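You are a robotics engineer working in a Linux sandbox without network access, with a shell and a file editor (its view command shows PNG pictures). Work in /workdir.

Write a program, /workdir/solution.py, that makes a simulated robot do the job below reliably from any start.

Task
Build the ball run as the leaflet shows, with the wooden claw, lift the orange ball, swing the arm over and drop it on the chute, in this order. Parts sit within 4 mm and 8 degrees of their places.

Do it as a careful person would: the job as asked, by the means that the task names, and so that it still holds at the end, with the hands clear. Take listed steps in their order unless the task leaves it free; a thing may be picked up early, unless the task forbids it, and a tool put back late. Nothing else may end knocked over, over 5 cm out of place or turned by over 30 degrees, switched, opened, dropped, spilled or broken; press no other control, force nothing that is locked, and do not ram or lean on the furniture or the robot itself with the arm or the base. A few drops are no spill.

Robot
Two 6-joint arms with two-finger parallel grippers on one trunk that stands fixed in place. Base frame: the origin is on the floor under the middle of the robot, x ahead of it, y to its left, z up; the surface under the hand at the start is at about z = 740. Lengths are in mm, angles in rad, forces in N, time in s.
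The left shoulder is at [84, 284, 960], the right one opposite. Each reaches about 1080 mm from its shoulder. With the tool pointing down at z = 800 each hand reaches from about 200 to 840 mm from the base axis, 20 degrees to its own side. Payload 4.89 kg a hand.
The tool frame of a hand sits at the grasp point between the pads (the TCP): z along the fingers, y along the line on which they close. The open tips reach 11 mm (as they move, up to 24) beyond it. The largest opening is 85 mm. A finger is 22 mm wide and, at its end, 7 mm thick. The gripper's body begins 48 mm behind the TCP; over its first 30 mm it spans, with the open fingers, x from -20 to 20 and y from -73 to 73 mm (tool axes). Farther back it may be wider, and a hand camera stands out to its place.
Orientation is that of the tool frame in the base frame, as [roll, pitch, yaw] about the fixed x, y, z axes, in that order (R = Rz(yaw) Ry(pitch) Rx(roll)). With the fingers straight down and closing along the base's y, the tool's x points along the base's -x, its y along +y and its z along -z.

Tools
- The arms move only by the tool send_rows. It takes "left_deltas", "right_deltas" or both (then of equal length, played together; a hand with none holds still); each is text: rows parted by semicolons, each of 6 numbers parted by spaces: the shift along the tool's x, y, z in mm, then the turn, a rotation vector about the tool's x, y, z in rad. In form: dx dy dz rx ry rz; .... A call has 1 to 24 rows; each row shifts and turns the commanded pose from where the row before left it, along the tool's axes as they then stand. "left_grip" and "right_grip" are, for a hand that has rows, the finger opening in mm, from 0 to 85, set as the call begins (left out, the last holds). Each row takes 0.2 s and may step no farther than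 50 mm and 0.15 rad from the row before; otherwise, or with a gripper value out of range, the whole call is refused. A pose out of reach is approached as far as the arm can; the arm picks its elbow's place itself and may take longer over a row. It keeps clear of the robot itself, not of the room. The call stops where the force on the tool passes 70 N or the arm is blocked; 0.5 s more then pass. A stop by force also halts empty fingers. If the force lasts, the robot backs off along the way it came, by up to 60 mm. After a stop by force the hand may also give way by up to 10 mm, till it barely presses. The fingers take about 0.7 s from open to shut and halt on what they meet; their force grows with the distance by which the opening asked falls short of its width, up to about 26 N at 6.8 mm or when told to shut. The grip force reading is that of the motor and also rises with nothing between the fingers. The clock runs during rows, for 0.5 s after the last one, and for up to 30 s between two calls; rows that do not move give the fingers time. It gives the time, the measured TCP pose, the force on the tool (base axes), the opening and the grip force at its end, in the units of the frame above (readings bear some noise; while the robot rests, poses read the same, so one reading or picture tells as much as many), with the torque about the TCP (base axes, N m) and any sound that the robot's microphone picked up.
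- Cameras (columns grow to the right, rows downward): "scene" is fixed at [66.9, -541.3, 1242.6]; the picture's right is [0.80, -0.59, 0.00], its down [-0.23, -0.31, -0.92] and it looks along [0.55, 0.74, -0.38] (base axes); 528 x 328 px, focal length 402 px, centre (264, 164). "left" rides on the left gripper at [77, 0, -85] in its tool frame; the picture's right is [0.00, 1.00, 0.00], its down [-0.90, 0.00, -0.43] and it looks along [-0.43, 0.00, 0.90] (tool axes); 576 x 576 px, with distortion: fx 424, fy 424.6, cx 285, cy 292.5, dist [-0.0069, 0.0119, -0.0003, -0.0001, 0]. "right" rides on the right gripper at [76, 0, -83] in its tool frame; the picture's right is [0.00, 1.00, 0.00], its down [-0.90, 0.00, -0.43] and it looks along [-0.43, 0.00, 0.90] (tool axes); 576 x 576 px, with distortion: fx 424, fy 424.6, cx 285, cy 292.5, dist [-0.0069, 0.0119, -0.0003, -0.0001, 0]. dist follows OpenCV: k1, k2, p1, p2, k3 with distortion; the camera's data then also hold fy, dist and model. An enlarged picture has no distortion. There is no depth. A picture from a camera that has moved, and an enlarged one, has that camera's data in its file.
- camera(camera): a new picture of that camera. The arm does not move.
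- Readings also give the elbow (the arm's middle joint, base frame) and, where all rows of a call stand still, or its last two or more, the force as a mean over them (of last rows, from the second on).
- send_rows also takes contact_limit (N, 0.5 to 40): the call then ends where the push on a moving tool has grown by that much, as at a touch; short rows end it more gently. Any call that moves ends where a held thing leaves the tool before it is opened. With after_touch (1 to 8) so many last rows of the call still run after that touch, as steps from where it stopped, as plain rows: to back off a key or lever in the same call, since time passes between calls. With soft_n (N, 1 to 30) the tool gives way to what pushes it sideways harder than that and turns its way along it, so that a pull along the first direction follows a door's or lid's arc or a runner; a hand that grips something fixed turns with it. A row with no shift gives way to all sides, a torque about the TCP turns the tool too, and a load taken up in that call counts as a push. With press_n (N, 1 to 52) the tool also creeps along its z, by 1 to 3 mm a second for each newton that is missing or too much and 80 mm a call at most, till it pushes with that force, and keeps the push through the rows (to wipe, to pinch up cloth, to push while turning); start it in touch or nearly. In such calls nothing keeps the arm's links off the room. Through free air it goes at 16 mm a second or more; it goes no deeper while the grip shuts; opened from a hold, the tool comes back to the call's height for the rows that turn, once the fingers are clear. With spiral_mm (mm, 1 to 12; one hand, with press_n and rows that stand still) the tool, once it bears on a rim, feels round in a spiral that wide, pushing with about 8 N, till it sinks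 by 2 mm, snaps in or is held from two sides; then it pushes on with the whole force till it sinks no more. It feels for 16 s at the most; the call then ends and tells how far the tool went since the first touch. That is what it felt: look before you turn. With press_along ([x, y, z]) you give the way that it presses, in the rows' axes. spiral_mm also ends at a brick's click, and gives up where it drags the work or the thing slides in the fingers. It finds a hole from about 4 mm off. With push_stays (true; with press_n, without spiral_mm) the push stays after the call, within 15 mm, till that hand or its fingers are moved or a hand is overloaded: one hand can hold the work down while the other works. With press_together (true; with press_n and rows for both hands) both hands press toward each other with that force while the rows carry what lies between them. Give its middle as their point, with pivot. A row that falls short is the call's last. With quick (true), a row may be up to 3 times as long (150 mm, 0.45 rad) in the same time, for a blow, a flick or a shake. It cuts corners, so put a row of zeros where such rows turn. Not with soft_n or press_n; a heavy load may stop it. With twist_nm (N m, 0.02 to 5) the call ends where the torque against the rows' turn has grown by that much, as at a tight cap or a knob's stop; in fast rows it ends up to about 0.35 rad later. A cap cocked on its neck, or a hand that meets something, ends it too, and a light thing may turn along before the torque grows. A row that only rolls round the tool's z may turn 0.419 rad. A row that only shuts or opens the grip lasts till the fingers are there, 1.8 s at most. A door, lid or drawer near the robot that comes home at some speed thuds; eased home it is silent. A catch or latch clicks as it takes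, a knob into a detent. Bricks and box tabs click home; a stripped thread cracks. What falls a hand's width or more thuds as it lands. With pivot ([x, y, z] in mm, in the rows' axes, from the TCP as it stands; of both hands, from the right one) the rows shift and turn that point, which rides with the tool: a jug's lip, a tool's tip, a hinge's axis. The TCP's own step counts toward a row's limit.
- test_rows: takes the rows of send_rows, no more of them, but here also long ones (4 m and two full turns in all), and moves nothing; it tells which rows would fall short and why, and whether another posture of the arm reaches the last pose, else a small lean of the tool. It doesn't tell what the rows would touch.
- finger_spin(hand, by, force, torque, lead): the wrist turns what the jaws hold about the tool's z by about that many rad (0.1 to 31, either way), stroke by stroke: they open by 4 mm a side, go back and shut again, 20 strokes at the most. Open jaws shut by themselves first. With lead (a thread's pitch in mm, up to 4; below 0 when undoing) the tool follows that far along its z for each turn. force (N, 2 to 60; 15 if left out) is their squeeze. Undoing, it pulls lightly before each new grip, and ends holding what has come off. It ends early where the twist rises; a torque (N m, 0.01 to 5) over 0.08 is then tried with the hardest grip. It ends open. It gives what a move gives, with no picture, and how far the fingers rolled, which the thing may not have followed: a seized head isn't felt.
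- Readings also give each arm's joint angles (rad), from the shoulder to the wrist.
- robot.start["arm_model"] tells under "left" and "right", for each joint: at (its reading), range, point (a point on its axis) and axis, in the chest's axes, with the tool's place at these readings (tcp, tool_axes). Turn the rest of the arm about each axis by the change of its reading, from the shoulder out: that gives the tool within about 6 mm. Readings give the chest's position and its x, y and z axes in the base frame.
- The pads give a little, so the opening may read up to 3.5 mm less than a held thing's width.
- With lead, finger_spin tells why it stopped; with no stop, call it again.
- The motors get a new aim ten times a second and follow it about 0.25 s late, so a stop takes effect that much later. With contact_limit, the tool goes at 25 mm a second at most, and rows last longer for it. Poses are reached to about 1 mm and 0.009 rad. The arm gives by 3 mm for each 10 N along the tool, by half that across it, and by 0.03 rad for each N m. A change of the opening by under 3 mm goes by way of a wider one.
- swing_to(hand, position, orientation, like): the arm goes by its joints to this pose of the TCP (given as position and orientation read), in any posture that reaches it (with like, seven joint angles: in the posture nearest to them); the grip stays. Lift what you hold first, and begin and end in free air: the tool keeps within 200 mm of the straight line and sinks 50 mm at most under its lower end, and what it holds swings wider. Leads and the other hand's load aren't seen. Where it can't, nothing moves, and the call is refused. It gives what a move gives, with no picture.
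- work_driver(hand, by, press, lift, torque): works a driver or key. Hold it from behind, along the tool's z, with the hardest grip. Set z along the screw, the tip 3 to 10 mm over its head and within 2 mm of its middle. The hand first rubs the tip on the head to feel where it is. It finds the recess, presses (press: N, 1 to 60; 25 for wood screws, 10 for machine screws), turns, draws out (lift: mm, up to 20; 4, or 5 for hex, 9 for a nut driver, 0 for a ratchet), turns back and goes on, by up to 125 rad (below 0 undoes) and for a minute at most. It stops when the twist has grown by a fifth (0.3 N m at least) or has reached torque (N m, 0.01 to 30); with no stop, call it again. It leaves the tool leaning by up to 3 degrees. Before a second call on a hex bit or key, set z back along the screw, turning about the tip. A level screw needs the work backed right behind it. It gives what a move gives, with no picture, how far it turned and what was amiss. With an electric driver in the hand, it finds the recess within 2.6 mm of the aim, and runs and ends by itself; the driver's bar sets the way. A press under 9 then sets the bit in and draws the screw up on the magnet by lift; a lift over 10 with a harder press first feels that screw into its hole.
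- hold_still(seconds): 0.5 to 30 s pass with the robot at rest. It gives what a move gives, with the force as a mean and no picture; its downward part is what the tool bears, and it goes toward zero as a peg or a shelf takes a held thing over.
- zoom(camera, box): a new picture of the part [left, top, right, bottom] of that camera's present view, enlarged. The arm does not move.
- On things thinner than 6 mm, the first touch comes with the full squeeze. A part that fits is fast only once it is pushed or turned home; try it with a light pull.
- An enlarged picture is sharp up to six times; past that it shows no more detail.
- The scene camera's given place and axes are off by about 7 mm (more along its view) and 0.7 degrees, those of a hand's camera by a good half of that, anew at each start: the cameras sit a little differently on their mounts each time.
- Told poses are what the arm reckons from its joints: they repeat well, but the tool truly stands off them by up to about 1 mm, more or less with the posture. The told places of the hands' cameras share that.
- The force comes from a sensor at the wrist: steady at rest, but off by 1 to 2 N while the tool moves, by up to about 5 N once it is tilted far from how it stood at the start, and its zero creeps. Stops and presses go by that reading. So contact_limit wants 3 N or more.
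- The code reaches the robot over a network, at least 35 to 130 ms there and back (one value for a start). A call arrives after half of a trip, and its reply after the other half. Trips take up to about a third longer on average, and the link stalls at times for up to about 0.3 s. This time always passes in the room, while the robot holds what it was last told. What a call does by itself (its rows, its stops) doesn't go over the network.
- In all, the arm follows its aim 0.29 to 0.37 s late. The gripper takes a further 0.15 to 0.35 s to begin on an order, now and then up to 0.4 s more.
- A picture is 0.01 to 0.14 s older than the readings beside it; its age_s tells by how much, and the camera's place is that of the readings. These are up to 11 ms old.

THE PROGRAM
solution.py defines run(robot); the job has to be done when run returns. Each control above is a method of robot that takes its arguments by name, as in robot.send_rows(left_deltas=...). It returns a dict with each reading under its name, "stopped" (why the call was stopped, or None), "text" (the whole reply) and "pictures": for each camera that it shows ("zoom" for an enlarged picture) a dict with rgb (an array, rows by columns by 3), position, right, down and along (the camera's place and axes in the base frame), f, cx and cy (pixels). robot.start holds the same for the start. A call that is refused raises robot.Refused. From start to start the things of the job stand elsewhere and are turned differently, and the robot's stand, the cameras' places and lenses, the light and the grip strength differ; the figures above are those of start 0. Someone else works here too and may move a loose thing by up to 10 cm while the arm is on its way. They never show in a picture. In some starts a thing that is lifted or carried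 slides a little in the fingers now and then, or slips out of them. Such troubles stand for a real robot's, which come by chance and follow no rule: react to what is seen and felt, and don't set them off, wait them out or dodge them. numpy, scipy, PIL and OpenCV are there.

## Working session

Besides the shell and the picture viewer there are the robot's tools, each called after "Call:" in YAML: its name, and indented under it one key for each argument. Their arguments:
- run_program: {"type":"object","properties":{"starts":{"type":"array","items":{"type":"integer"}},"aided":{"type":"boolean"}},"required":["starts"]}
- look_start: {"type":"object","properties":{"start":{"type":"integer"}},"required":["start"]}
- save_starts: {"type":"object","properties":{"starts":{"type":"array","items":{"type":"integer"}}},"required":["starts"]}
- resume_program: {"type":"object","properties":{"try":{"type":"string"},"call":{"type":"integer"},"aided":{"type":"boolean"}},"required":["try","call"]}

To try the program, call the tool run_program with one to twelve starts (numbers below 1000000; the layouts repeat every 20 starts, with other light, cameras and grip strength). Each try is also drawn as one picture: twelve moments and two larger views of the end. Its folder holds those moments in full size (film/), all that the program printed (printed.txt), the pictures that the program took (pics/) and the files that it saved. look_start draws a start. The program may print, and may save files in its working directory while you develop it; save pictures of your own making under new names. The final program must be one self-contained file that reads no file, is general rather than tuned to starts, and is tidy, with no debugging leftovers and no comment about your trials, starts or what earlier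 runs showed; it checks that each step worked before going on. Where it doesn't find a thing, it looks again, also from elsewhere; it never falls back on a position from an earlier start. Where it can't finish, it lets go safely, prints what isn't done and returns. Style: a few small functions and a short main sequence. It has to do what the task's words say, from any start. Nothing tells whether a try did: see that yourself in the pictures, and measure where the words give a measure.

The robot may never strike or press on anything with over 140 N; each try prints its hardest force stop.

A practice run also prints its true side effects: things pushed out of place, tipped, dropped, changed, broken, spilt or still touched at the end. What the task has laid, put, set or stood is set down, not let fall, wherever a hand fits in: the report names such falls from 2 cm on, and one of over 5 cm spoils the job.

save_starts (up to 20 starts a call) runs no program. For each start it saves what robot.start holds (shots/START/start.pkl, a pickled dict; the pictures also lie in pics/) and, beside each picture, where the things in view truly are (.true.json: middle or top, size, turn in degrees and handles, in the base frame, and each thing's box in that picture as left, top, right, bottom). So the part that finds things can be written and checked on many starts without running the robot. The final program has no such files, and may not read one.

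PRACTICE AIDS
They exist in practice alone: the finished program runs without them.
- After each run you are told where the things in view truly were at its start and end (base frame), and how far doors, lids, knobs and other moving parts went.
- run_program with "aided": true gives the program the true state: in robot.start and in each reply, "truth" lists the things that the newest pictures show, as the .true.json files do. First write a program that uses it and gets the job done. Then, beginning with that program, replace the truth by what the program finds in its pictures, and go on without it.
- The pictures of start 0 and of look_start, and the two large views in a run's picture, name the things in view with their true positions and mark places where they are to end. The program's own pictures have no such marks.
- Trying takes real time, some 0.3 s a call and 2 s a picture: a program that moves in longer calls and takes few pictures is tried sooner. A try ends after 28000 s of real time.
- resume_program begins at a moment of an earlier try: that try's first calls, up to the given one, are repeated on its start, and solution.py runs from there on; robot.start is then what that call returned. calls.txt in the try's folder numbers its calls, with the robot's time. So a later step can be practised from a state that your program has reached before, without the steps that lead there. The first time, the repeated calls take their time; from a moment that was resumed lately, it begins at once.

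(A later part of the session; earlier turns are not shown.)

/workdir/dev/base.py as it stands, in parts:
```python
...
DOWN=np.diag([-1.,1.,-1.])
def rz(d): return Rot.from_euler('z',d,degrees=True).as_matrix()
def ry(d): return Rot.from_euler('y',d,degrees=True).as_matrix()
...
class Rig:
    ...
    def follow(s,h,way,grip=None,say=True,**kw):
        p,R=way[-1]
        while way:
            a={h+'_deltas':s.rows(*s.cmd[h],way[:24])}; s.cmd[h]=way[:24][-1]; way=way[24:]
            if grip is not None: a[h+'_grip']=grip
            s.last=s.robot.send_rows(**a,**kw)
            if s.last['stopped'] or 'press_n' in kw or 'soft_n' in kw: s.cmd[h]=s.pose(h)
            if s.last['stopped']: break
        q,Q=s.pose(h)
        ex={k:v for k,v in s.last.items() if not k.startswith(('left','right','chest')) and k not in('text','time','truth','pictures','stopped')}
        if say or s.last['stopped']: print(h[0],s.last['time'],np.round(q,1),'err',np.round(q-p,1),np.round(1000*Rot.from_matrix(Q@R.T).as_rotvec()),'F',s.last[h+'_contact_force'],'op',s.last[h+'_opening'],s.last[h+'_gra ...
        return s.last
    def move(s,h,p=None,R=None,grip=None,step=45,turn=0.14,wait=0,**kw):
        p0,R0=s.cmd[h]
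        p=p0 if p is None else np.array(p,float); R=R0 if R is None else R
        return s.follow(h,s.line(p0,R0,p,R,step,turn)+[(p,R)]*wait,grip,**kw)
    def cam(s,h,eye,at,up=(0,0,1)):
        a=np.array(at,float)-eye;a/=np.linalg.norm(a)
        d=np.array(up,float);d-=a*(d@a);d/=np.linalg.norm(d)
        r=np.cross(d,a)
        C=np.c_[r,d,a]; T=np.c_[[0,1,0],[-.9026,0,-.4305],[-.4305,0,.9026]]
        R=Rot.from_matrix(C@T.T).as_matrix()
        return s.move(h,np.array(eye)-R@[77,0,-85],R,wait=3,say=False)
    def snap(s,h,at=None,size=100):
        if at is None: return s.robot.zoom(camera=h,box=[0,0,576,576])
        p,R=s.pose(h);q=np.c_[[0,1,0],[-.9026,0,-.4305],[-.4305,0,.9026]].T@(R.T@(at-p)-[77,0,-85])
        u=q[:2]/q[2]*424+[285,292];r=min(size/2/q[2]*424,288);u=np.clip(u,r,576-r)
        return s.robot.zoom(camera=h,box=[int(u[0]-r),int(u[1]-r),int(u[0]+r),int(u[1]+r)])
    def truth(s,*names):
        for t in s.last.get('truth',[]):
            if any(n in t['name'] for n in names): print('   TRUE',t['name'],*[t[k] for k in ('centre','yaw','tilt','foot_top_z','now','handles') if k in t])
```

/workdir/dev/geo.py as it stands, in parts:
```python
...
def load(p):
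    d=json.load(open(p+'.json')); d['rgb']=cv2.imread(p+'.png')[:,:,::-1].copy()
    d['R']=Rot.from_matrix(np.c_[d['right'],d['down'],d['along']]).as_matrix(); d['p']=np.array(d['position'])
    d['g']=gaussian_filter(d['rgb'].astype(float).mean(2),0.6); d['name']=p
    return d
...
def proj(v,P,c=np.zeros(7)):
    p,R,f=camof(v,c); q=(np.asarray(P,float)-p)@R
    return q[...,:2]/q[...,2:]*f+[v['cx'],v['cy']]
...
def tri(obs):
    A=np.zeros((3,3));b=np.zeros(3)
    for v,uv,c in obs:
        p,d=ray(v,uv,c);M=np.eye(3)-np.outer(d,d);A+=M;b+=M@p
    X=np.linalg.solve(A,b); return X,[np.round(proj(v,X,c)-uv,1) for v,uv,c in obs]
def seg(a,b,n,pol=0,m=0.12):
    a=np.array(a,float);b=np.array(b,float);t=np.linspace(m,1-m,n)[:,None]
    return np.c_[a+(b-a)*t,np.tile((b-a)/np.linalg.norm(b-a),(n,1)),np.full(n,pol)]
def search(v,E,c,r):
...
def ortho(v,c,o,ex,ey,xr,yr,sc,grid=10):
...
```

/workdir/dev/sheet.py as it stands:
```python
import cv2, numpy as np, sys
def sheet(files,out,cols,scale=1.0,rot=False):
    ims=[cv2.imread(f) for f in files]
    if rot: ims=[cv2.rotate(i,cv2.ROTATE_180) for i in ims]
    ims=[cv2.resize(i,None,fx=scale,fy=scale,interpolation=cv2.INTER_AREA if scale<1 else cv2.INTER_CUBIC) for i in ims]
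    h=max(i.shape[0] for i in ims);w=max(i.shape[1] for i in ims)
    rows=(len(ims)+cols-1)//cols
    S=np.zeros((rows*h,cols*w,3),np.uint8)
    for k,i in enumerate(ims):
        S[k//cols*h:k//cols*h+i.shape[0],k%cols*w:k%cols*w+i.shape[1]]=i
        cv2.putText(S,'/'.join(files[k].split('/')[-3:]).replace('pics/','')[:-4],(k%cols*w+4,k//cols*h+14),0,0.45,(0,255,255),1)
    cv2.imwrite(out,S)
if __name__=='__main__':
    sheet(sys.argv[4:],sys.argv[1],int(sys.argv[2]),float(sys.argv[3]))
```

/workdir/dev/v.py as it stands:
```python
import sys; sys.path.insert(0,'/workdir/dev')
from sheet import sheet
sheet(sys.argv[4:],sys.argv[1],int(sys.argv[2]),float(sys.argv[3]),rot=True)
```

Call:
run_program:
  starts: [0]
  aided: true

```text
start 0: the program ran to its end; ended at 105 s after 70 calls; force stops 0; side effects: none; picture: runs/005_start0/film.png
truly, at the start (base frame, mm): tall trestle middle [580.0, -155.0, 802.0], turned 0.0 degrees; middle trestle middle [580.0, -210.0, 797.0], turned 0.0 degrees; short trestle middle [580.0, -100.0, 793.0], turned 0.0 degrees; long card chute middle [545.0, 4.0, 772.0], turned -162.0 degrees; cloth tape roll middle [546.0, 426.0, 778.0], turned 159.0 degrees; green backstop middle [580.0, -265.0, 803.0], turned 0.0 degrees; wooden claw middle [598.0, 249.0, 910.0], turned to 0.0 degrees (shut 0.0, open 22.0); orange ball middle [565.0, 280.0, 804.0], turned 90.0 degrees; claw finger middle [583.0, 298.0, 910.0], turned to 0.0 degrees (shut 0.0, open 22.0); arm boom middle [695.0, 280.0, 905.0], turned to 34.8 degrees (shut 0.0, open 35.0); orange t-shirt middle [912.0, 501.0, 1085.0], its own corners (two of the hem, then the upper outer ends) [[885.0, 543.0, 1051.0], [922.0, 504.0, 1051.0], [888.0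, 392.0, 1051.0], [878.0, 470.0, 1051.0]], the middle of its top edge [897.0, 479.0, 1120.0], 16% lying open; arm turret middle [735.0, 280.0, 796.0], turned to 0.0 degrees (shut 0.0, open 90.0); purple t-shirt middle [918.0, -250.0, 1085.0], its own corners (two of the hem, then the upper outer ends) [[969.0, -261.0, 1052.0], [963.0, -224.0, 1051.0], [891.0, -191.0, 1051.0], [924.0, -362.0, 1057.0]], the middle of its top edge [869.0, -263.0, 1051.0], 17% lying open
truly, at the end (base frame, mm): tall trestle middle [735.0, 116.0, 803.0], turned 0.0 degrees; middle trestle middle [734.0, 46.0, 798.0], turned 0.0 degrees; short trestle middle [735.0, -24.0, 793.0], turned 0.0 degrees; long card chute middle [545.0, 4.0, 772.0], turned -162.0 degrees; cloth tape roll middle [546.0, 426.0, 778.0], turned 159.0 degrees; green backstop middle [735.0, -155.0, 804.0], turned 0.0 degrees; wooden claw middle [598.0, 249.0, 908.0], turned to 0.4 degrees (shut 0.0, open 22.0); orange ball middle [565.0, 280.0, 804.0], turned 90.0 degrees; claw finger middle [582.0, 298.0, 908.0], turned to 0.4 degrees (shut 0.0, open 22.0); course plate middle [735.0, -9.0, 761.0], turned -90.0 degrees; arm boom middle [694.0, 280.0, 905.0], turned to 34.2 degrees (shut 0.0, open 35.0); purple t-shirt middle [918.0, -250.0, 1085.0], its own corners (two of the hem, then the upper outer ends) [[969.0, -261.0, 1052.0], [963.0, -224.0, 1051.0], [891.0, -191.0, 1051.0], [924.0, -362.0, 1057.0]], the middle of its top edge [869.0, -263.0, 1051.0], 17% lying open; arm deck middle [660.0, 80.0, 765.0], turned -90.0 degrees; ball run leaflet middle [935.0, 80.0, 873.0], turned -90.0 degrees; arm turret middle [735.0, 280.0, 796.0], turned to 0.0 degrees (shut 0.0, open 90.0)
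truly, parts that move: wooden claw turns from 0 (shut) to 22 (open) degrees: 0 at the start, 0 to 0.4 on the way, 0.4 at the end; claw finger turns from 0 (shut) to 22 (open) degrees: 0 at the start, 0 to 0.4 on the way, 0.4 at the end; arm boom turns from 0 (shut) to 35 (open) degrees: 34.8 at the start, 34.2 to 34.8 on the way, 34.2 at the end; arm turret turns from 0 (shut) to 90 (open) degrees: 0 at the start, 0 to 0 on the way, 0 at the end
ped in row 5 (right hand): the force on the tool changed by as much as was asked; the commanded pose now lies on the row's line, as far along as the tool got {'stopped in row 5 (right hand)': "the force on the tool changed by as much as was asked; the commanded pose now lies on the row's line, as far along as the tool got"}
   TRUE short trestle [735.0, -26.0, 802.0] 0.0 0 [763.0, 840.0]
r 79.4 [735.4 -25.7 820.6] err [ 0. -1.  0.] [0. 0. 0.] F [0.6, -0.5, 2.8] op 5.9 25.8  
r 80.9 [735.7 -24.9 818.8] err [ 0.3 -0.2 -1.8] [1. 1. 0.] F [0.5, -1.0, 0.0] op 5.9 25.3  
r 82.4 [735.5 -23.6 817.4] err [-0.2  0.3 -1.4] [-2. -0. -1.] F [0.0, -1.6, 0.1] op 5.9 25.1  
r 83.9 [735.9 -23.1 813.7] err [ 0.4 -0.5 -3.7] [-2.  1. -1.] F [-1.1, -2.9, 1.9] op 5.9 24.6  
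   TRUE short trestle [735.0, -23.0, 795.0] 0.0 0 [756.0, 834.0]
r 86.0 [735.7 -23.2 812.7] err [-0.2 -0.1 -1. ] [ 6. -6.  0.] F [0.3, -0.7, 0.7] op 24.8 0.0  
r 87.8 [734.  -25.4 919.1] err [-1.  -0.4 -0.9] [ 5. -2.  2.] F [0.0, -1.0, 0.4] op 24.8 0.1  
   TRUE short trestle [735.0, -24.0, 793.0] 0.0 0 [754.0, 832.0]
r 91.2 [ 579.6 -265.2  841.3] err [-0.4 -0.2 -2.7] [ 5. -2.  3.] F [0.8, -0.6, 0.2] op 30.1 0.1  
r 93.3 [ 579.5 -265.2  841.3] err [-0.5 -0.2 -2.7] [ 5. -2.  3.] F [0.6, -0.7, 0.3] op 5.9 24.9  
   TRUE green backstop [580.0, -265.0, 803.0] 0.0 0 [754.0, 853.0]
r 95.3 [ 579.1 -265.2  956.1] err [-0.9 -0.2 -2.9] [ 5. -2.  3.] F [0.5, -1.2, -0.4] op 5.9 24.5  
   TRUE green backstop [580.0, -265.0, 918.0] 0.0 0 [869.0, 967.0]
r 99.8 [ 734.4 -155.9  855.3] err [-0.6  0.1 -1.7] [ 5. -2.  3.] F [0.8, -0.9, 0.2] op 5.9 24.5  
   TRUE green backstop [735.0, -156.0, 817.0] 0.0 0 [768.0, 866.0]
r 101.5 [ 734.4 -155.9  850.3] err [-0.6  0.1  8.3] [ 5. -2.  3.] F [0.7, -0.3, 0.7] op 5.9 24.3 stopped in row 5 (right hand): the force on the tool changed by as much as was asked; the commanded pose now lies on the row's line, as far along as the tool got {'stopped in row 5 (right hand)': "the force on the tool changed by as much as was asked; the commanded pose now lies on the row's line, as far along as the tool got"}
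   TRUE green backstop [735.0, -156.0, 812.0] 0.0 0 [763.0, 862.0]
   TRUE green backstop [735.0, -156.0, 812.0] 0.0 0 [763.0, 862.0]
r 103.4 [ 734.4 -156.   850.4] err [ 0.  -0.1  0.1] [0. 0. 0.] F [0.5, -0.3, 0.0] op 24.8 0.0  
r 104.7 [ 734.1 -156.2  920.6] err [-0.9 -0.2  0.6] [ 5. -2.  3.] F [0.3, -0.6, 0.0] op 24.8 0.0  
   TRUE green backstop [735.0, -155.0, 804.0] 0.0 0 [754.0, 853.0]
```

```bash
cd /workdir; sed 's/stopped in row.*/STOP/' runs/005_start0/printed.txt | cut -c1-230 | head -56; P=runs/005_start0/pics; ls $P/*.png | xargs -n1 basename | tr '\n' ' '; sed -i "s/and k not in('text'/and not k.startswith('stopped') and k not in('text'/; s/s.last\['stopped'\] or ''/(s.last['stopped'] or '')[:90]/" dev/base.py
```

```text
r 26.3 [ 580.3 -155.6  831.4] err [ 0.3 -0.6  0.4] [-1.  2.  1.] F [0.4, -0.8, 0.3] op 29.4 0.2  
r 28.4 [ 580.2 -155.6  831.4] err [ 0.2 -0.6  0.4] [-1.  2.  1.] F [0.6, -0.6, 0.2] op 5.9 25.0  
   TRUE tall trestle [580.0, -156.0, 802.0] 0.0 0 [754.0, 851.0]
r 30.4 [ 580.3 -155.7  946.9] err [ 0.3 -0.7  0.9] [-1.  4.  1.] F [0.3, -0.6, 0.1] op 5.9 25.5  
   TRUE tall trestle [580.0, -156.0, 918.0] 0.0 0 [870.0, 967.0]
r 35.7 [735.7 113.8 844. ] err [ 0.7 -1.2  0. ] [-1.  2.  1.] F [0.3, -0.9, -0.2] op 5.9 25.2  
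   TRUE tall trestle [736.0, 114.0, 814.0] 0.0 2 [764.0, 863.0]
r 37.4 [735.4 113.7 841.5] err [ 0.4 -1.3 12.5] [-1.  2.  1.] F [0.6, -0.8, 0.2] op 5.9 25.8 STOP
   TRUE tall trestle [736.0, 114.0, 812.0] 0.0 1 [762.0, 861.0]
   TRUE tall trestle [736.0, 114.0, 812.0] 0.0 1 [762.0, 861.0]
r 39.5 [735.4 113.7 841.5] err [0. 0. 0.] [0. 0. 0.] F [0.5, -0.7, 0.3] op 24.8 0.1  
r 41.0 [735.3 115.2 919.8] err [ 0.3  0.2 -0.2] [-1.  4.  1.] F [0.5, -0.7, 0.3] op 24.8 0.0  
   TRUE tall trestle [735.0, 116.0, 803.0] 0.0 1 [754.0, 852.0]
r 45.0 [ 580.3 -209.3  820.6] err [ 0.3  0.7 -0.4] [ 1. -0.  2.] F [0.4, -0.4, 0.6] op 30.1 0.1  
r 47.1 [ 580.2 -209.3  820.6] err [ 0.2  0.7 -0.4] [ 1. -0.  2.] F [0.4, -0.5, 0.5] op 5.9 25.2  
   TRUE middle trestle [580.0, -210.0, 797.0] 0.0 0 [754.0, 841.0]
r 49.1 [ 579.4 -209.6  935.5] err [-0.6  0.4 -0.5] [ 1. -0.  2.] F [0.4, -0.8, -0.5] op 5.9 25.2  
   TRUE middle trestle [579.0, -210.0, 912.0] 0.0 0 [869.0, 956.0]
r 54.4 [735.6  46.2 834. ] err [0.6 0.2 0. ] [ 1. -0.  2.] F [0.9, -0.4, 0.0] op 5.9 25.0  
   TRUE middle trestle [736.0, 46.0, 811.0] 0.0 0 [767.0, 854.0]
r 56.2 [735.7  46.  829.9] err [ 0.7  0.  10.9] [-1. -2.  1.] F [0.4, -0.5, 1.6] op 5.9 25.4 STOP
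   TRUE middle trestle [736.0, 46.0, 806.0] 0.0 0 [763.0, 850.0]
r 61.0 [733.7  45.5 820.8] err [-2.  -0.5 -9.1] [ -3. -12.  -1.] F [1.0, -0.8, 0.6] op 5.9 25.5 STOP
.759, 0.461]
right_elbow: [338.2, -260.9, 1238.9]
right joints allow a turn about the tool's z of: [2.443, -3.491]
the right tool went since the first touch: [-2.1, -0.5, -8.7]
chest position: [0.0, 0.1, 960.2]
chest axes: [[1.0, 0.0, 0.0], [0.0, 1.0, 0.0], [0.0, 0.0, 1.0]]
STOP
   TRUE middle trestle [734.0, 45.0, 798.0] 0.0 0 [754.0, 841.0]
r 62.9 [733.7  45.5 820.8] err [0. 0. 0.] [-1. -0. -0.] F [0.7, -0.5, -0.1] op 24.8 0.2  
r 64.5 [735.2  45.2 919.6] err [ 0.2  0.2 -0.4] [-1.  3.  1.] F [0.0, -0.8, -0.4] op 24.8 0.0  
   TRUE middle trestle [734.0, 45.0, 798.0] 0.0 0 [754.0, 841.0]
r 67.9 [ 580.2 -100.3  810.9] err [ 0.2 -0.3 -0.1] [-0.  5.  1.] F [0.5, -0.7, 0.3] op 30.1 0.0  
r 69.8 [ 580.3 -100.2  811.4] err [ 0.3 -0.2  0.4] [-0.  5.  1.] F [0.6, -0.6, 0.0] op 5.9 25.1  
   TRUE short trestle [580.0, -100.0, 793.0] 0.0 0 [754.0, 831.0]
r 71.8 [ 580.5 -100.2  926.5] err [ 0.5 -0.2  0.5] [-0.  5.  1.] F [1.0, -0.8, 0.0] op 5.9 24.3  
   TRUE short trestle [580.0, -100.0, 908.0] 0.0 0 [869.0, 947.0]
r 76.2 [735.5 -25.8 823.7] err [ 0.5  0.7 -0.3] [-0.  5.  1.] F [0.2, -0.3, 0.2] op 5.9 25.2  
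   TRUE short trestle [735.0, -26.0, 805.0] 0.0 0 [766.0, 844.0]
r 77.9 [735.4 -25.7 820.6] err [ 0.4  0.8 11.6] [-0.  4.  1.] F [0.7, -0.5, 0.9] op 5.9 24.5 STOP
   TRUE short trestle [735.0, -26.0, 802.0] 0.0 0 [763.0, 840.0]
r 79.4 [735.4 -25.7 820.6] err [ 0. -1.  0.] [0. 0. 0.] F [0.6, -0.5, 2.8] op 5.9 25.8  
r 80.9 [735.7 -24.9 818.8] err [ 0.3 -0.2 -1.8] [1. 1. 0.] F [0.5, -1.0, 0.0] op 5.9 25.3  
r 82.4 [735.5 -23.6 817.4] err [-0.2  0.3 -1.4] [-2. -0. -1.] F [0.0, -1.6, 0.1] op 5.9 25.1  
r 83.9 [735.9 -23.1 813.7] err [ 0.4 -0.5 -3.7] [-2.  1. -1.] F [-1.1, -2.9, 1.9] op 5.9 24.6  
   TRUE short trestle [735.0, -23.0, 795.0] 0.0 0 [756.0, 834.0]
r 86.0 [735.7 -23.2 812.7] err [-0.2 -0.1 -1. ] [ 6. -6.  0.] F [0.3, -0.7, 0.7] op 24.8 0.0  
r 87.8 [734.  -25.4 919.1] err [-1.  -0.4 -0.9] [ 5. -2.  2.] F [0.0, -1.0, 0.4] op 24.8 0.1  
   TRUE short trestle [735.0, -24.0, 793.0] 0.0 0 [754.0, 832.0]
r 91.2 [ 579.6 -265.2  841.3] err [-0.4 -0.2 -2.7] [ 5. -2.  3.] F [0.8, -0.6, 0.2] op 30.1 0.1  
r 93.3 [ 579.5 -265.2  841.3] err [-0.5 -0.2 -2.7] [ 5. -2.  3.] F [0.6, -0.7, 0.3] op 5.9 24.9  
   TRUE green backstop [580.0, -265.0, 803.0] 0.0 0 [754.0, 853.0]
r 95.3 [ 579.1 -265.2  956.1] err [-0.9 -0.2 -2.9] [ 5. -2.  3.] F [0.5, -1.2, -0.4] op 5.9 24.5  
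   TRUE green backstop [580.0, -265.0, 918.0] 0.0 0 [869.0, 967.0]
000_left.png 000_right.png 000_scene.png 003_zoom.png 006_zoom.png 008_zoom.png 011_zoom.png 013_zoom.png 022_zoom.png 024_zoom.png 028_zoom.png 029_zoom.png 038_zoom.png 040_zoom.png 044_zoom.png 045_zoom.png 055_zoom.png 058_zoom.png 061_zoom.png 062_zoom.png 076_zoom.png 079_zoom.png 082_zoom.png 083_zoom.png 
```

```bash
cd /workdir; P=runs/005_start0/pics; python3 dev/v.py /tmp/a.png 3 1.0 $P/022_zoom.png $P/028_zoom.png $P/024_zoom.png $P/029_zoom.png $P/079_zoom.png $P/082_zoom.png; grep -o "stopped in row[^{]*" runs/005_start0/printed.txt | sort | uniq -c
```

```text
      1 stopped in row 4 (right hand)': 'it sank and bears again, or is held from two sides; the commanded pose is now the measured one'}
      1 stopped in row 4 (right hand): it sank and bears again, or is held from two sides; the commanded pose is now the measured one
      1 stopped in row 4 (right hand): it sank and bears again, or is held from two sides; the commanded pose is now the measured one 
      4 stopped in row 5 (right hand)': "the force on the tool changed by as much as was asked; the commanded pose now lies on the row's line, as far along as the tool got"}
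      4 stopped in row 5 (right hand): the force on the tool changed by as much as was asked; the commanded pose now lies on the row's line, as far along as the tool got 
```

View /tmp/a.png

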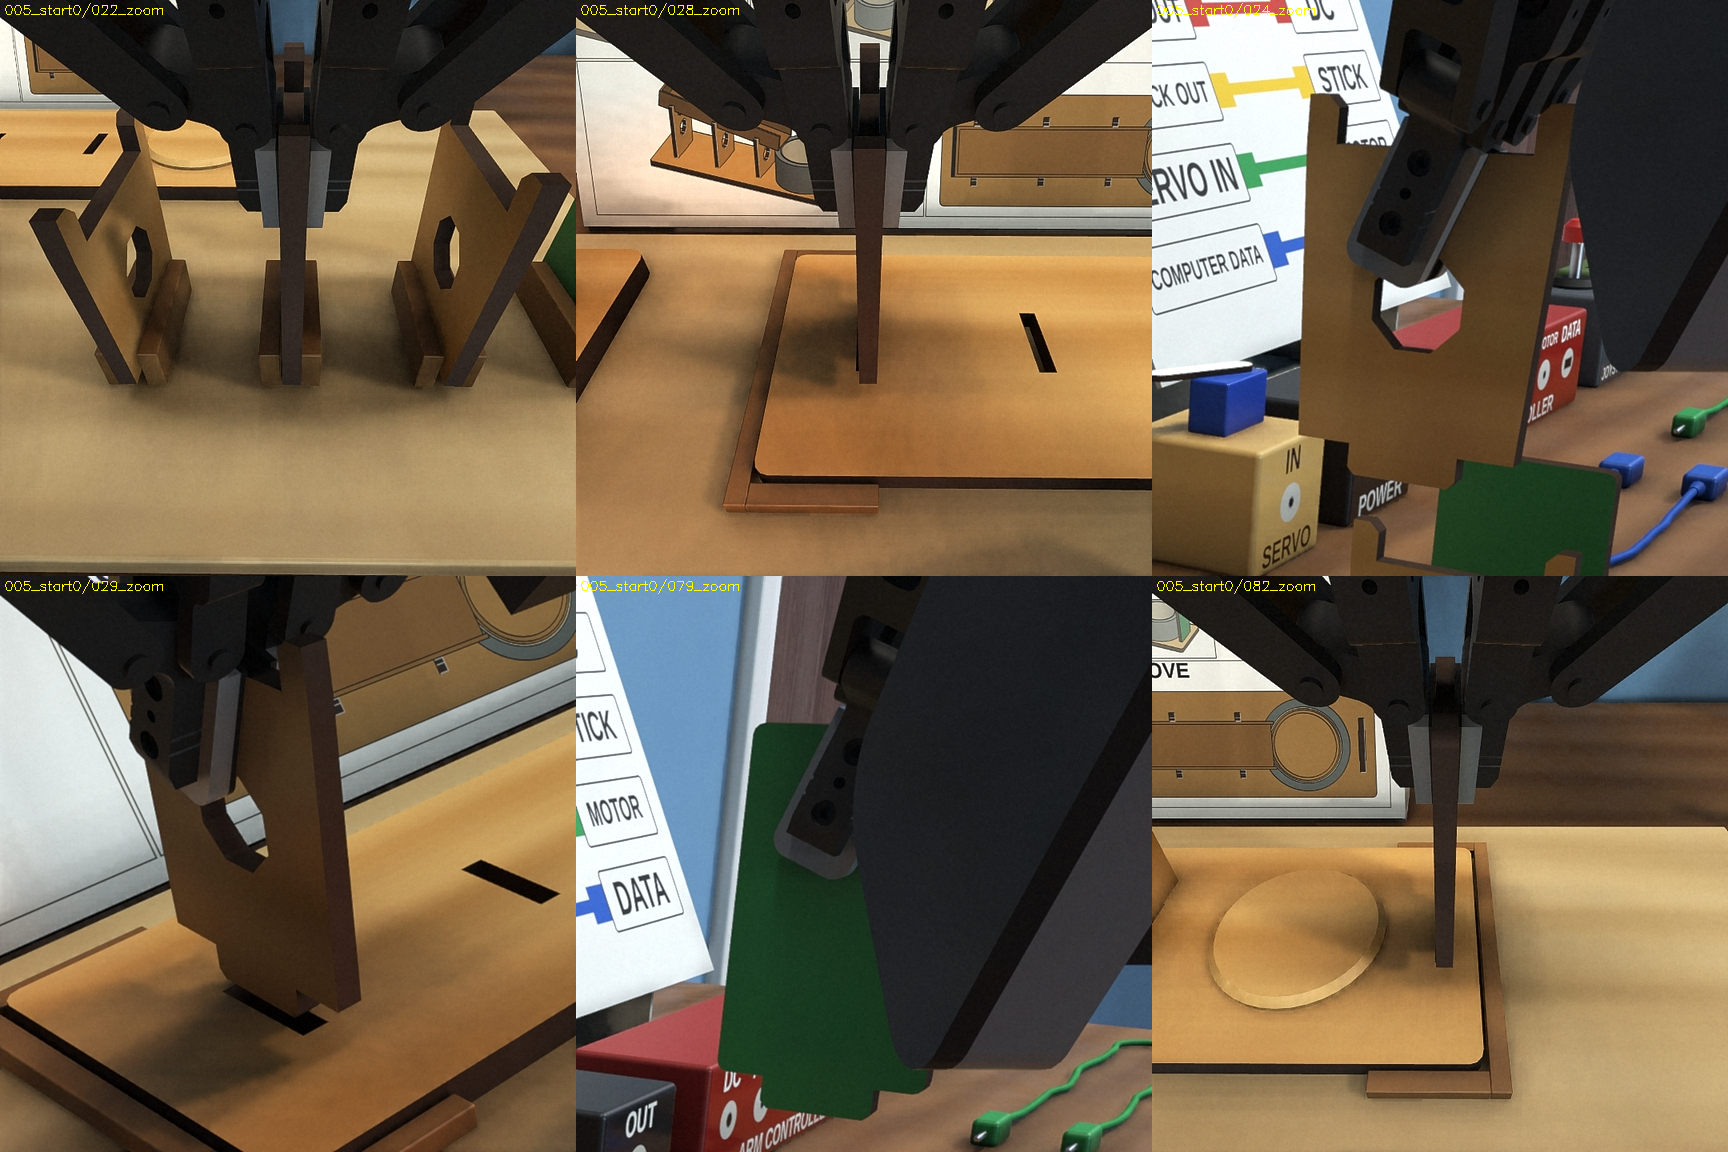

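```bash
cd /workdir/dev; cat > m3.py <<'E'
from geo import *
D='/workdir/runs/005_start0/pics/'
V=[load(D+'%03d_zoom'%k) for k in (3,6,8,11,13)]
def model(x):
    E=[]
    def rect(cx,cy,a,b,pol,na,nb):
        c=[(cx-a,cy-b,0),(cx+a,cy-b,0),(cx+a,cy+b,0),(cx-a,cy+b,0)]
        return [seg(c[i],c[(i+1)%4],(na,nb)[i%2],pol,(.12,.35)[i%2] if pol>0 else .1) for i in range(4)]
    for y in (125,55,-15,-146): E+=rect(0,y,15.3,3.3,1,10,3)
    E=np.vstack(E);R=Rot.from_euler('z',x[3]/1000).as_matrix()
    E[:,:3]=E[:,:3]@R.T+x[:3];E[:,3:6]=E[:,3:6]@R.T
    return E
x=np.r_[735,-10,763,0,np.zeros(7)]
for r in (10,8,8,5,3,2,2):
    M=[search(v,model(x),x[4:],r) for v in V]
    def res(x,split=False):
        E=model(x); o=[((proj(v,E[:,:3],x[4:])-q)*n).sum(1)[ok] for v,(q,n,ok) in zip(V,M)]
        return o if split else np.r_[np.concatenate(o),x[-1]*10]
    s=least_squares(res,x,loss='soft_l1',f_scale=.5);x=s.x
print(r,x,np.std(s.fun))
c=x[4:];np.save('/tmp/cL.npy',c);cR=np.load('/tmp/cR.npy')
D4='/workdir/runs/004_start0/pics/';D3='/workdir/runs/003_start0/pics/'
B=Rot.from_euler('y',34.8,degrees=True).as_matrix();pv=np.array([735,280,854.])
v=load(D4+'169_zoom')
a=ortho(v,c,pv+[0,4,0],B[:,0],B[:,2],(-200,20),(-75,105),3.5)
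b=ortho(load(D3+'031_zoom'),c,pv+B@[-128,0,0],-B[:,1],B[:,2],(-40,70),(-70,20),7)
cv2.imwrite('/tmp/a.png',np.hstack([a,b]))
a=ortho(v,c,pv+[0,24,0],B[:,0],B[:,2],(-200,-110),(-80,-10),6)
b=ortho(load(D3+'031_zoom'),c,pv+B@[-185,0,0],-B[:,1],B[:,2],(-45,45),(-80,-10),6)
d=ortho(load(D+'024_zoom'),c,(580.3,-152.7,869.5),(1,0,0),(0,0,1),(-45,45),(-10,60),6)
cv2.imwrite('/tmp/b.png',np.hstack([a,b,d]))
A=cv2.imread('/tmp/a.png');Bb=cv2.imread('/tmp/b.png');A=cv2.copyMakeBorder(A,0,0,0,Bb.shape[1]-A.shape[1],0);cv2.imwrite('/tmp/a.png',np.vstack([A,Bb]))
# chute
V=[load(D4+'%03d_zoom'%k) for k in (108,112,116,119)]
def cm(x):
    L,W,t,te,H=x[6:11];a=L/2;b=W/2
    E=[seg((-a,s*b,0),(a,s*b,0),30,0,.03) for s in(1,-1)]+[seg((-a+te,s*(b-t),0),(a,s*(b-t),0),30,0,.03) for s in(1,-1)]+[seg((-a,-b,0),(-a,b,0),10),seg((-a+te,-b+t,0),(-a+te,b-t,0),10)]
    E+=[seg((a,s*b,0),(a,s*(b-t),0),2,0,.4) for s in (1,-1)]+[seg((a,-12,-H),(a,12,-H),8)]
    E=np.vstack(E);R=Rot.from_euler('xyz',x[3:6],degrees=True).as_matrix()
    E[:,:3]=E[:,:3]@R.T+x[:3];E[:,3:6]=E[:,3:6]@R.T
    return E
f=lambda u,k:(575-(u[0]-576*k),575-(u[1]-1152))
cs=[[(251,1207),(834,1272),(1667,1360)],[(356,1214),(921,1287),(1677,1467)],[(253,1648),(817,1598),(1238,1377)],[(359,1641),(950,1610),(1232,1480)]]
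P=[]
for q in cs:
    X,e=tri([(V[k],f(q[k],k),cR) for k in range(3)]);print(X,e);P.append(X)
P=np.array(P);ex=P[2]+P[3]-P[0]-P[1];ex/=np.linalg.norm(ex);ey=P[1]+P[3]-P[0]-P[2];ez=np.cross(ex,ey);ez/=np.linalg.norm(ez)
x=np.r_[P.mean(0),Rot.from_matrix(np.c_[ex,np.cross(ez,ex),ez]).as_euler('xyz',degrees=True),200,50,3,3,25]
for r in (4,3,2,2):
    M=[search(v,cm(x),cR,r) for v in V]
    def res(x):
        E=cm(x); return np.concatenate([((proj(v,E[:,:3],cR)-q)*n).sum(1)[ok] for v,(q,n,ok) in zip(V,M)])
    s=least_squares(res,x,loss='soft_l1',f_scale=.5);x=s.x
    print(x,np.std(s.fun))
R=Rot.from_euler('xyz',x[3:6],degrees=True).as_matrix()
print('centre',x[:3]-R[:,2]*16.5)
a=ortho(load(D4+'169_zoom'),c,x[:3]-R[:,1]*25,R[:,0],R[:,2],(-110,110),(-45,10),7)
b=ortho(load(D3+'027_zoom'),c,x[:3]-R[:,1]*25,R[:,0],R[:,2],(-110,110),(-45,10),7)
cv2.imwrite('/tmp/b.png',np.vstack([a,b]))
# roll
V=[load(D4+'%03d_zoom'%k) for k in (173,176,179)]
def rm(x):
    t=np.linspace(0,2*np.pi,60,endpoint=False);E=np.vstack([np.c_[r*np.cos(t),r*np.sin(t),0*t,-np.sin(t),np.cos(t),0*t,0*t] for r in x[3:6]]);E[:,:3]+=x[:3];return E
x=np.array([546,426,802,48,39.5,38.])
for r in (3,2,2,1.5):
    M=[search(v,rm(x),c,r) for v in V]
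    def res(x):
        E=rm(x); return np.concatenate([((proj(v,E[:,:3],c)-q)*n).sum(1)[ok] for v,(q,n,ok) in zip(V,M)])
    s=least_squares(res,x,loss='soft_l1',f_scale=.5);x=s.x
print(x,np.std(s.fun))
E
python3 m3.py
```

```text
2 [734.85 -10.04 763.13  -1.22  -3.42  -1.77   6.27  -9.16  -2.5   -0.65   0.  ] 0.24860862083333382
[631.72  55.32 798.99] [array([0.5, 1.1]), array([-0.5, -0.2]), array([0.9, 0. ])]
[647.39   8.96 789.32] [array([-0.2,  0.3]), array([0.4, 0.2]), array([ 0.5, -0.5])]
[442.57  -8.04 785.66] [array([-0.4, -0.5]), array([1.4, 0.7]), array([-0.1, -0.8])]
[458.63 -53.64 775.44] [array([-0.5, -0. ]), array([1. , 0.2]), array([ 0.2, -0.3])]
[ 544.81    0.71  787.97  -12.11    4.07 -161.57  200.4    49.64    2.8     3.1    23.38] 0.6837449682576338
[ 544.8     0.71  788.09  -12.35    4.11 -161.58  200.31   49.73    2.84    3.13   22.72] 0.6309829217019303
[ 544.86    0.72  788.15  -12.4     4.19 -161.59  200.17   49.74    2.85    3.2    22.08] 0.4827874976890669
[ 544.88    0.73  788.16  -12.41    4.18 -161.59  200.12   49.73    2.84    3.21   21.97] 0.4493954809748336
centre [544.88   4.47 772.09]
[545.99 426.42 802.82  47.86  39.38  37.79] 0.2987933783350136
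```

View /tmp/a.png

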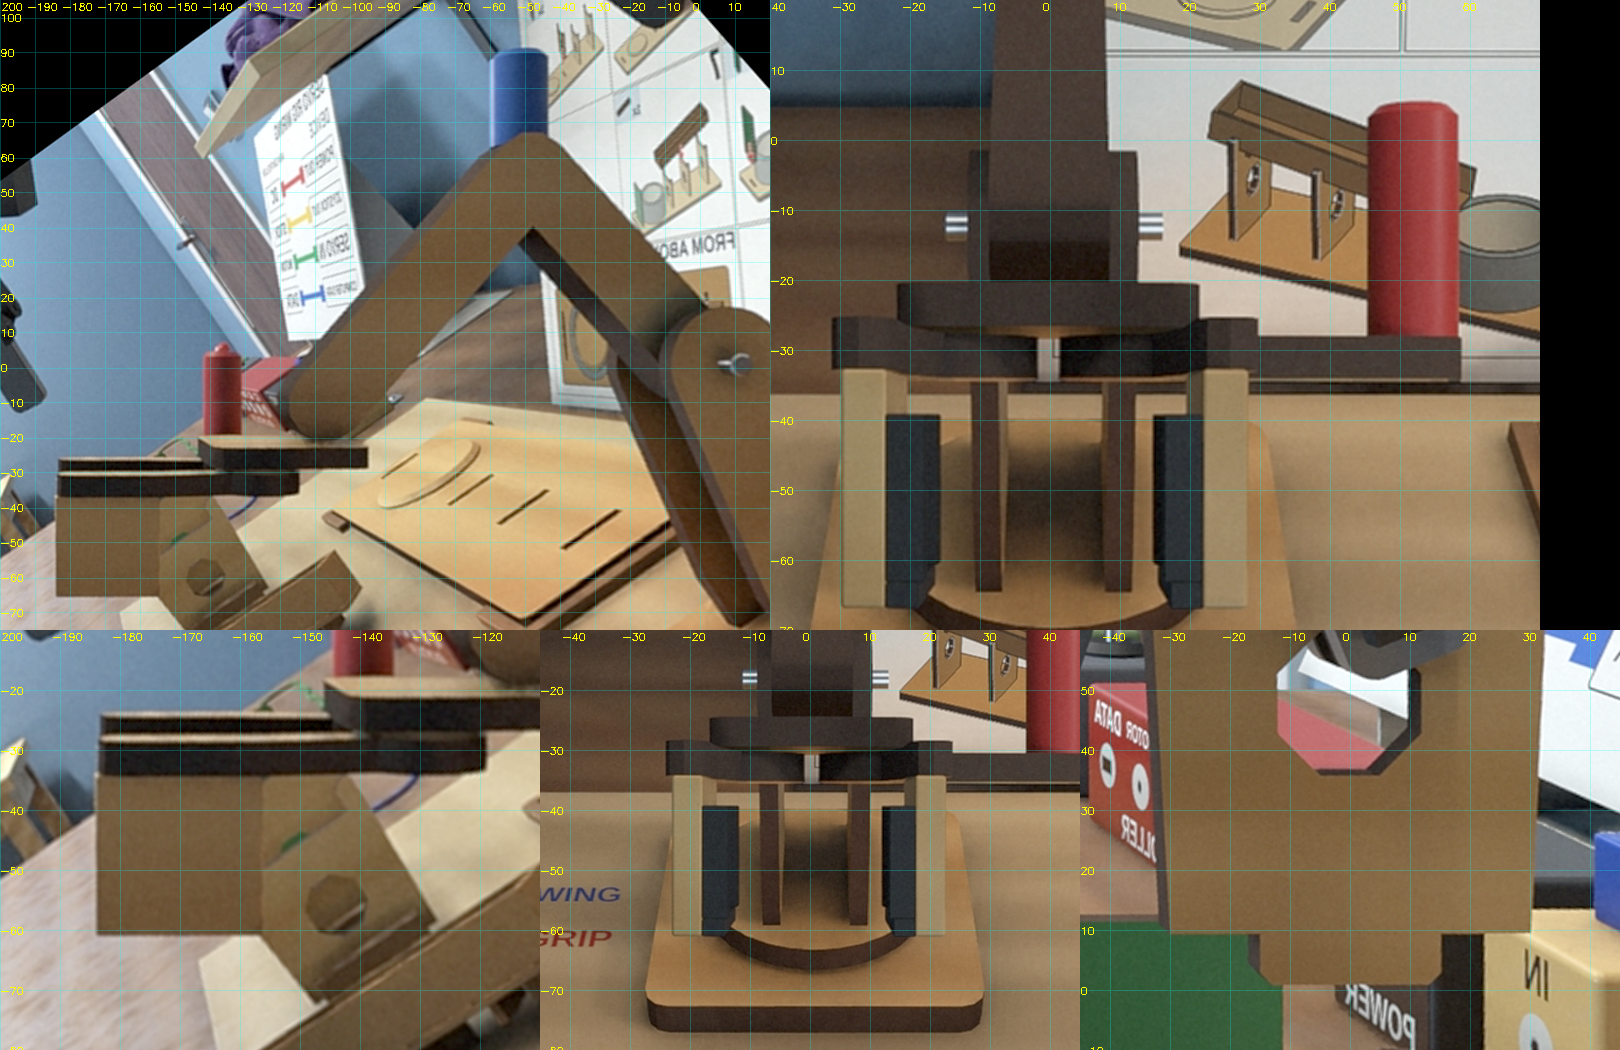

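View /tmp/b.png

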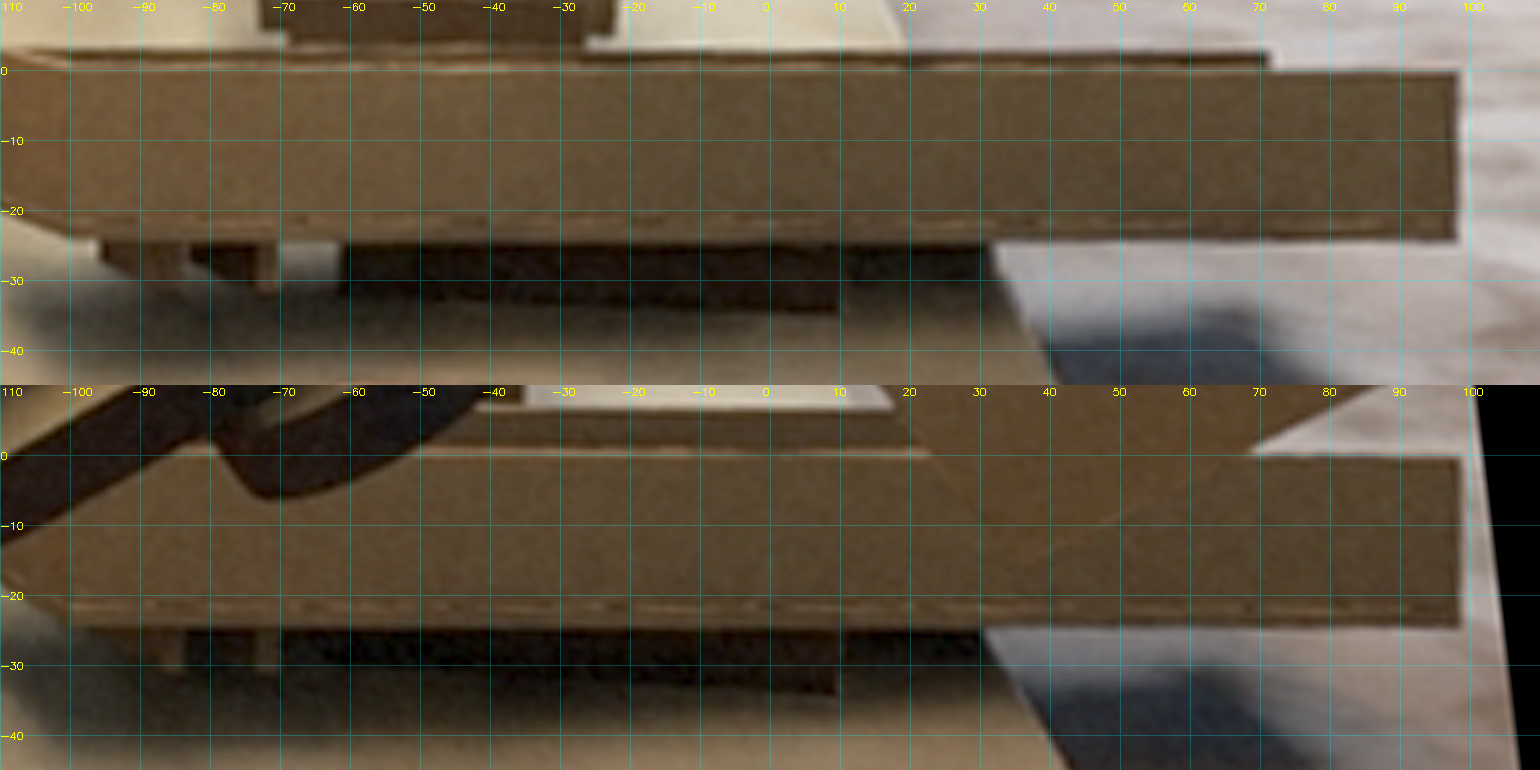

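```bash
cd /workdir
cat > dev/e4.py <<'E'
def run(robot):
    g=Rig(robot); O=np.array([735,280,0.]); C=O+[0,-290,763]
    g.move('right',O+[-300,-560,1050],ry(-22)@DOWN,say=False)
    g.cam('right',O+[-330,-480,1050],O+[-60,0,800])
    def boom(t,b): return O+[0,0,854], rz(t)@ry(b)
    def red(t,b,c,back=0):
        o,B=boom(t,b); R=B@rz(c-11-45)@ry(-40)@DOWN
        return o+B@([-128,-13,0]+rz(c)@[0,-39,-8])-R[:,2]*(14+back),R
    def blue(t,b,back=0):
        o,B=boom(t,b); R=B@rz(-20)@ry(-45)@DOWN
        return o+B@[-50,0,81]-R[:,2]*(17+back),R
    def T(): g.truth('claw','boom','turret','ball'); print('     torque',g.last['left_wrist_torque'])
    def T(): print('      ',[t.get('now',t['centre']) for n in ('wooden claw','arm boom','arm turret','orange ball') for t in g.last['truth'] if t['name']==n],'torque',g.last['left_wrist_torque'])
    def take(f,*a):
        g.move('left',*f(*a,back=90),grip=36,say=False); g.move('left',*f(*a,back=25),step=20,say=False);g.snap('left')
        g.move('left',*f(*a),step=5,contact_limit=5); T(); g.move('left',grip=0,wait=3); T(); g.snap('right',f(*a)[0],260)
    def leave():
        g.move('left',grip=36,wait=3); T(); p,R=g.cmd['left']; g.move('left',p-R[:,2]*90,step=25,say=False); T()
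    g.move('left',O+[-200,50,1120],say=False)
    take(red,0,34.8,0)
    for c in (7,14,21): g.follow('left',[red(0,34.8,x) for x in np.linspace(c-7,c,4)[1:]]); T()
    leave()
    take(blue,0,34.8)
    for b in (26,17,8,0.3): g.follow('left',[blue(0,x) for x in np.linspace(b+8,b,4)[1:]]); T()
    leave()
    take(red,0,0,21)
    for c in (15,9,6,4,2,0): g.follow('left',[red(0,0,x) for x in np.linspace(c+2,c,3)[1:]]); T()
    leave()
    take(blue,0,0)
    for b in (8,16,25,33): g.follow('left',[blue(0,x) for x in np.linspace(b-8,b,4)[1:]]); T()
    for t in (15,30,45,60,75,90): g.follow('left',[blue(x,33) for x in np.linspace(t-15,t,5)[1:]]); T()
    g.follow('left',[blue(90,x) for x in (31,29)]); T();g.snap('right',O+[0,-100,900],300)
    leave()
    take(red,90,29,4)
    g.snap('left')
    leave()
E
cat dev/base.py dev/e4.py > solution.py
```

```text
(no output)
```

Call:
run_program:
  starts: [0]
  aided: true

```text
start 0: the program ran to its end; ended at 93 s after 69 calls; force stops 0; side effects: none; picture: runs/006_start0/film.png
truly, at the start (base frame, mm): tall trestle middle [580.0, -155.0, 802.0], turned 0.0 degrees; middle trestle middle [580.0, -210.0, 797.0], turned 0.0 degrees; short trestle middle [580.0, -100.0, 793.0], turned 0.0 degrees; long card chute middle [545.0, 4.0, 772.0], turned -162.0 degrees; cloth tape roll middle [546.0, 426.0, 778.0], turned 159.0 degrees; green backstop middle [580.0, -265.0, 803.0], turned 0.0 degrees; wooden claw middle [598.0, 249.0, 910.0], turned to 0.0 degrees (shut 0.0, open 22.0); orange ball middle [565.0, 280.0, 804.0], turned 90.0 degrees; claw finger middle [583.0, 298.0, 910.0], turned to 0.0 degrees (shut 0.0, open 22.0); arm boom middle [695.0, 280.0, 905.0], turned to 34.8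 degrees (shut 0.0, open 35.0); orange t-shirt middle [912.0, 501.0, 1085.0], its own corners (two of the hem, then the upper outer ends) [[885.0, 543.0, 1051.0], [922.0, 504.0, 1051.0], [888.0, 392.0, 1051.0], [878.0, 470.0, 1051.0]], the middle of its top edge [897.0, 479.0, 1120.0], 16% lying open; arm turret middle [735.0, 280.0, 796.0], turned to 0.0 degrees (shut 0.0, open 90.0); purple t-shirt middle [918.0, -250.0, 1085.0], its own corners (two of the hem, then the upper outer ends) [[969.0, -261.0, 1052.0], [963.0, -224.0, 1051.0], [891.0, -191.0, 1051.0], [924.0, -362.0, 1057.0]], the middle of its top edge [869.0, -263.0, 1051.0], 17% lying open
truly, at the end (base frame, mm): tall trestle middle [580.0, -155.0, 802.0], turned 0.0 degrees; middle trestle middle [580.0, -210.0, 797.0], turned 0.0 degrees; short trestle middle [580.0, -100.0, 793.0], turned 0.0 degrees; long card chute middle [545.0, 4.0, 772.0], turned -162.0 degrees; cloth tape roll middle [546.0, 426.0, 778.0], turned 159.0 degrees; green backstop middle [580.0, -265.0, 803.0], turned 0.0 degrees; wooden claw middle [756.0, 137.0, 898.0], turned to 0.0 degrees (shut 0.0, open 22.0); orange ball middle [724.0, 109.0, 895.0], turned 174.0 degrees; claw finger middle [707.0, 125.0, 897.0], turned to 0.0 degrees (shut 0.0, open 22.0); arm boom middle [732.0, 236.0, 902.0], turned to 30.0 degrees (shut 0.0, open 35.0); arm turret middle [735.0, 280.0, 796.0], turned to 86.2 degrees (shut 0.0, open 90.0); arm deck middle [660.0, 80.0, 765.0], turned -90.0 degrees; ball run leaflet middle [935.0, 80.0, 873.0], turned -90.0 degrees; course plate middle [735.0, -10.0, 761.0], turned -90.0 degrees; orange t-shirt middle [912.0, 501.0, 1085.0], its own corners (two of the hem, then the upper outer ends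) [[885.0, 543.0, 1051.0], [922.0, 504.0, 1051.0], [888.0, 392.0, 1051.0], [878.0, 470.0, 1051.0]], the middle of its top edge [897.0, 479.0, 1120.0], 16% lying open
truly, parts that move: wooden claw turns from 0 (shut) to 22 (open) degrees: 0 at the start, 0 to 21.3 on the way, 0 at the end; claw finger turns from 0 (shut) to 22 (open) degrees: 0 at the start, 0 to 21.3 on the way, 0 at the end; arm boom turns from 0 (shut) to 35 (open) degrees: 34.8 at the start, 0 to 34.8 on the way, 30 at the end; arm turret turns from 0 (shut) to 90 (open) degrees: 0 at the start, 0 to 86.2 on the way, 86.2 at the end
] err [-0.7 -0.4 -0.8] [ 1.  2. -4.] F [-1.8, 2.5, 0.0] op 16.1 25.4  
       [0.1, 15.6, 0.7, [559.0, 278.0, 851.0]] torque [-0.29, 0.49, -0.22]
l 65.6 [718.2 283.7 963.6] err [-0.6 -0.4 -0.6] [-2.  4. -4.] F [-2.9, 2.8, -0.2] op 16.1 26.0  
       [0.1, 24.7, 0.6, [560.0, 278.0, 879.0]] torque [-0.17, 0.38, -0.12]
l 67.0 [733.7 283.7 964.8] err [-0.6 -0.4 -0.6] [ 2. 10. -1.] F [-3.7, 3.3, 0.1] op 16.1 26.5  
       [0.2, 32.7, 0.6, [566.0, 278.0, 903.0]] torque [-0.22, 0.24, -0.06]
l 68.8 [733.9 283.4 964.9] err [ 0.7 -0.4 -0.5] [ 8. -1. -0.] F [1.1, 1.1, -0.6] op 16.1 25.3  
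       [0.2, 33.6, 11.6, [570.0, 246.0, 905.0]] torque [-0.01, 0.2, -0.18]
l 70.3 [733.1 283.1 964.8] err [ 0.8 -0.1 -0.6] [ 8. -2. -0.] F [1.1, 1.5, 0.5] op 16.1 25.6  
       [0.3, 33.7, 25.9, [583.0, 206.0, 905.0]] torque [-0.01, 0.32, -0.19]
l 71.8 [732.4 282.2 964.9] err [ 0.8 -0.2 -0.5] [ 7.  3. -4.] F [0.1, 2.6, 0.5] op 16.1 25.1  
       [0.3, 33.6, 40.8, [607.0, 170.0, 905.0]] torque [0.01, 0.45, -0.17]
l 73.3 [732.  281.6 964.6] err [ 0.9  0.2 -0.8] [7. 6. 1.] F [-2.1, 2.7, 0.5] op 16.1 25.7  
       [0.4, 33.7, 55.9, [640.0, 140.0, 905.0]] torque [-0.03, 0.51, -0.15]
l 74.8 [731.4 280.8 964.8] err [ 0.6  0.5 -0.6] [4. 9. 0.] F [-2.7, 2.8, 0.4] op 16.1 26.1  
       [0.5, 33.8, 70.9, [680.0, 121.0, 905.0]] torque [0.0, 0.4, -0.12]
l 76.3 [731.4 279.4 964.7] err [ 0.5  0.1 -0.7] [5. 8. 2.] F [-2.1, 2.0, 2.0] op 16.1 25.1  
       [0.5, 33.6, 85.9, [723.0, 112.0, 905.0]] torque [0.07, 0.46, -0.09]
l 77.4 [730.8 272.3 964.6] err [-0.1  0.8 -0.5] [5. 7. 5.] F [-3.5, 3.8, 1.6] op 16.1 25.5  
       [0.6, 30.0, 86.0, [723.0, 109.0, 894.0]] torque [0.14, 0.36, -0.03]
l 80.1 [730.8 272.2 964.6] err [-0.1  0.7 -0.5] [7. 9. 6.] F [1.0, 0.7, -0.7] op 36.3 0.0  
       [0.6, 30.0, 86.1, [723.0, 109.0, 894.0]] torque [-0.09, 0.14, 0.01]
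       [0.6, 30.0, 86.1, [723.0, 109.0, 894.0]] torque [-0.04, 0.17, 0.02]
l 86.8 [780.8 166.9 918.7] err [ 1.  -0.  -1.1] [ 5. -5.  1.] F [2.4, 1.6, -0.1] op 36.3 0.0  
       [0.6, 30.0, 86.1, [723.0, 109.0, 894.0]] torque [-0.2, 0.3, -0.14]
l 88.9 [780.8 167.  918.6] err [ 1.   0.1 -1.2] [-0.  1. -0.] F [2.3, 2.7, 0.1] op 12.4 25.4  
       [0.0, 30.0, 86.2, [724.0, 109.0, 895.0]] torque [-0.21, 0.37, -0.19]
l 91.2 [780.8 167.1 918.7] err [ 1.   0.2 -1.1] [-0.  1. -0.] F [2.5, 1.9, 0.1] op 36.0 0.1  
       [0.0, 30.0, 86.2, [724.0, 109.0, 895.0]] torque [-0.24, 0.32, -0.16]
       [0.0, 30.0, 86.2, [724.0, 109.0, 895.0]] torque [-0.23, 0.35, -0.16]
```

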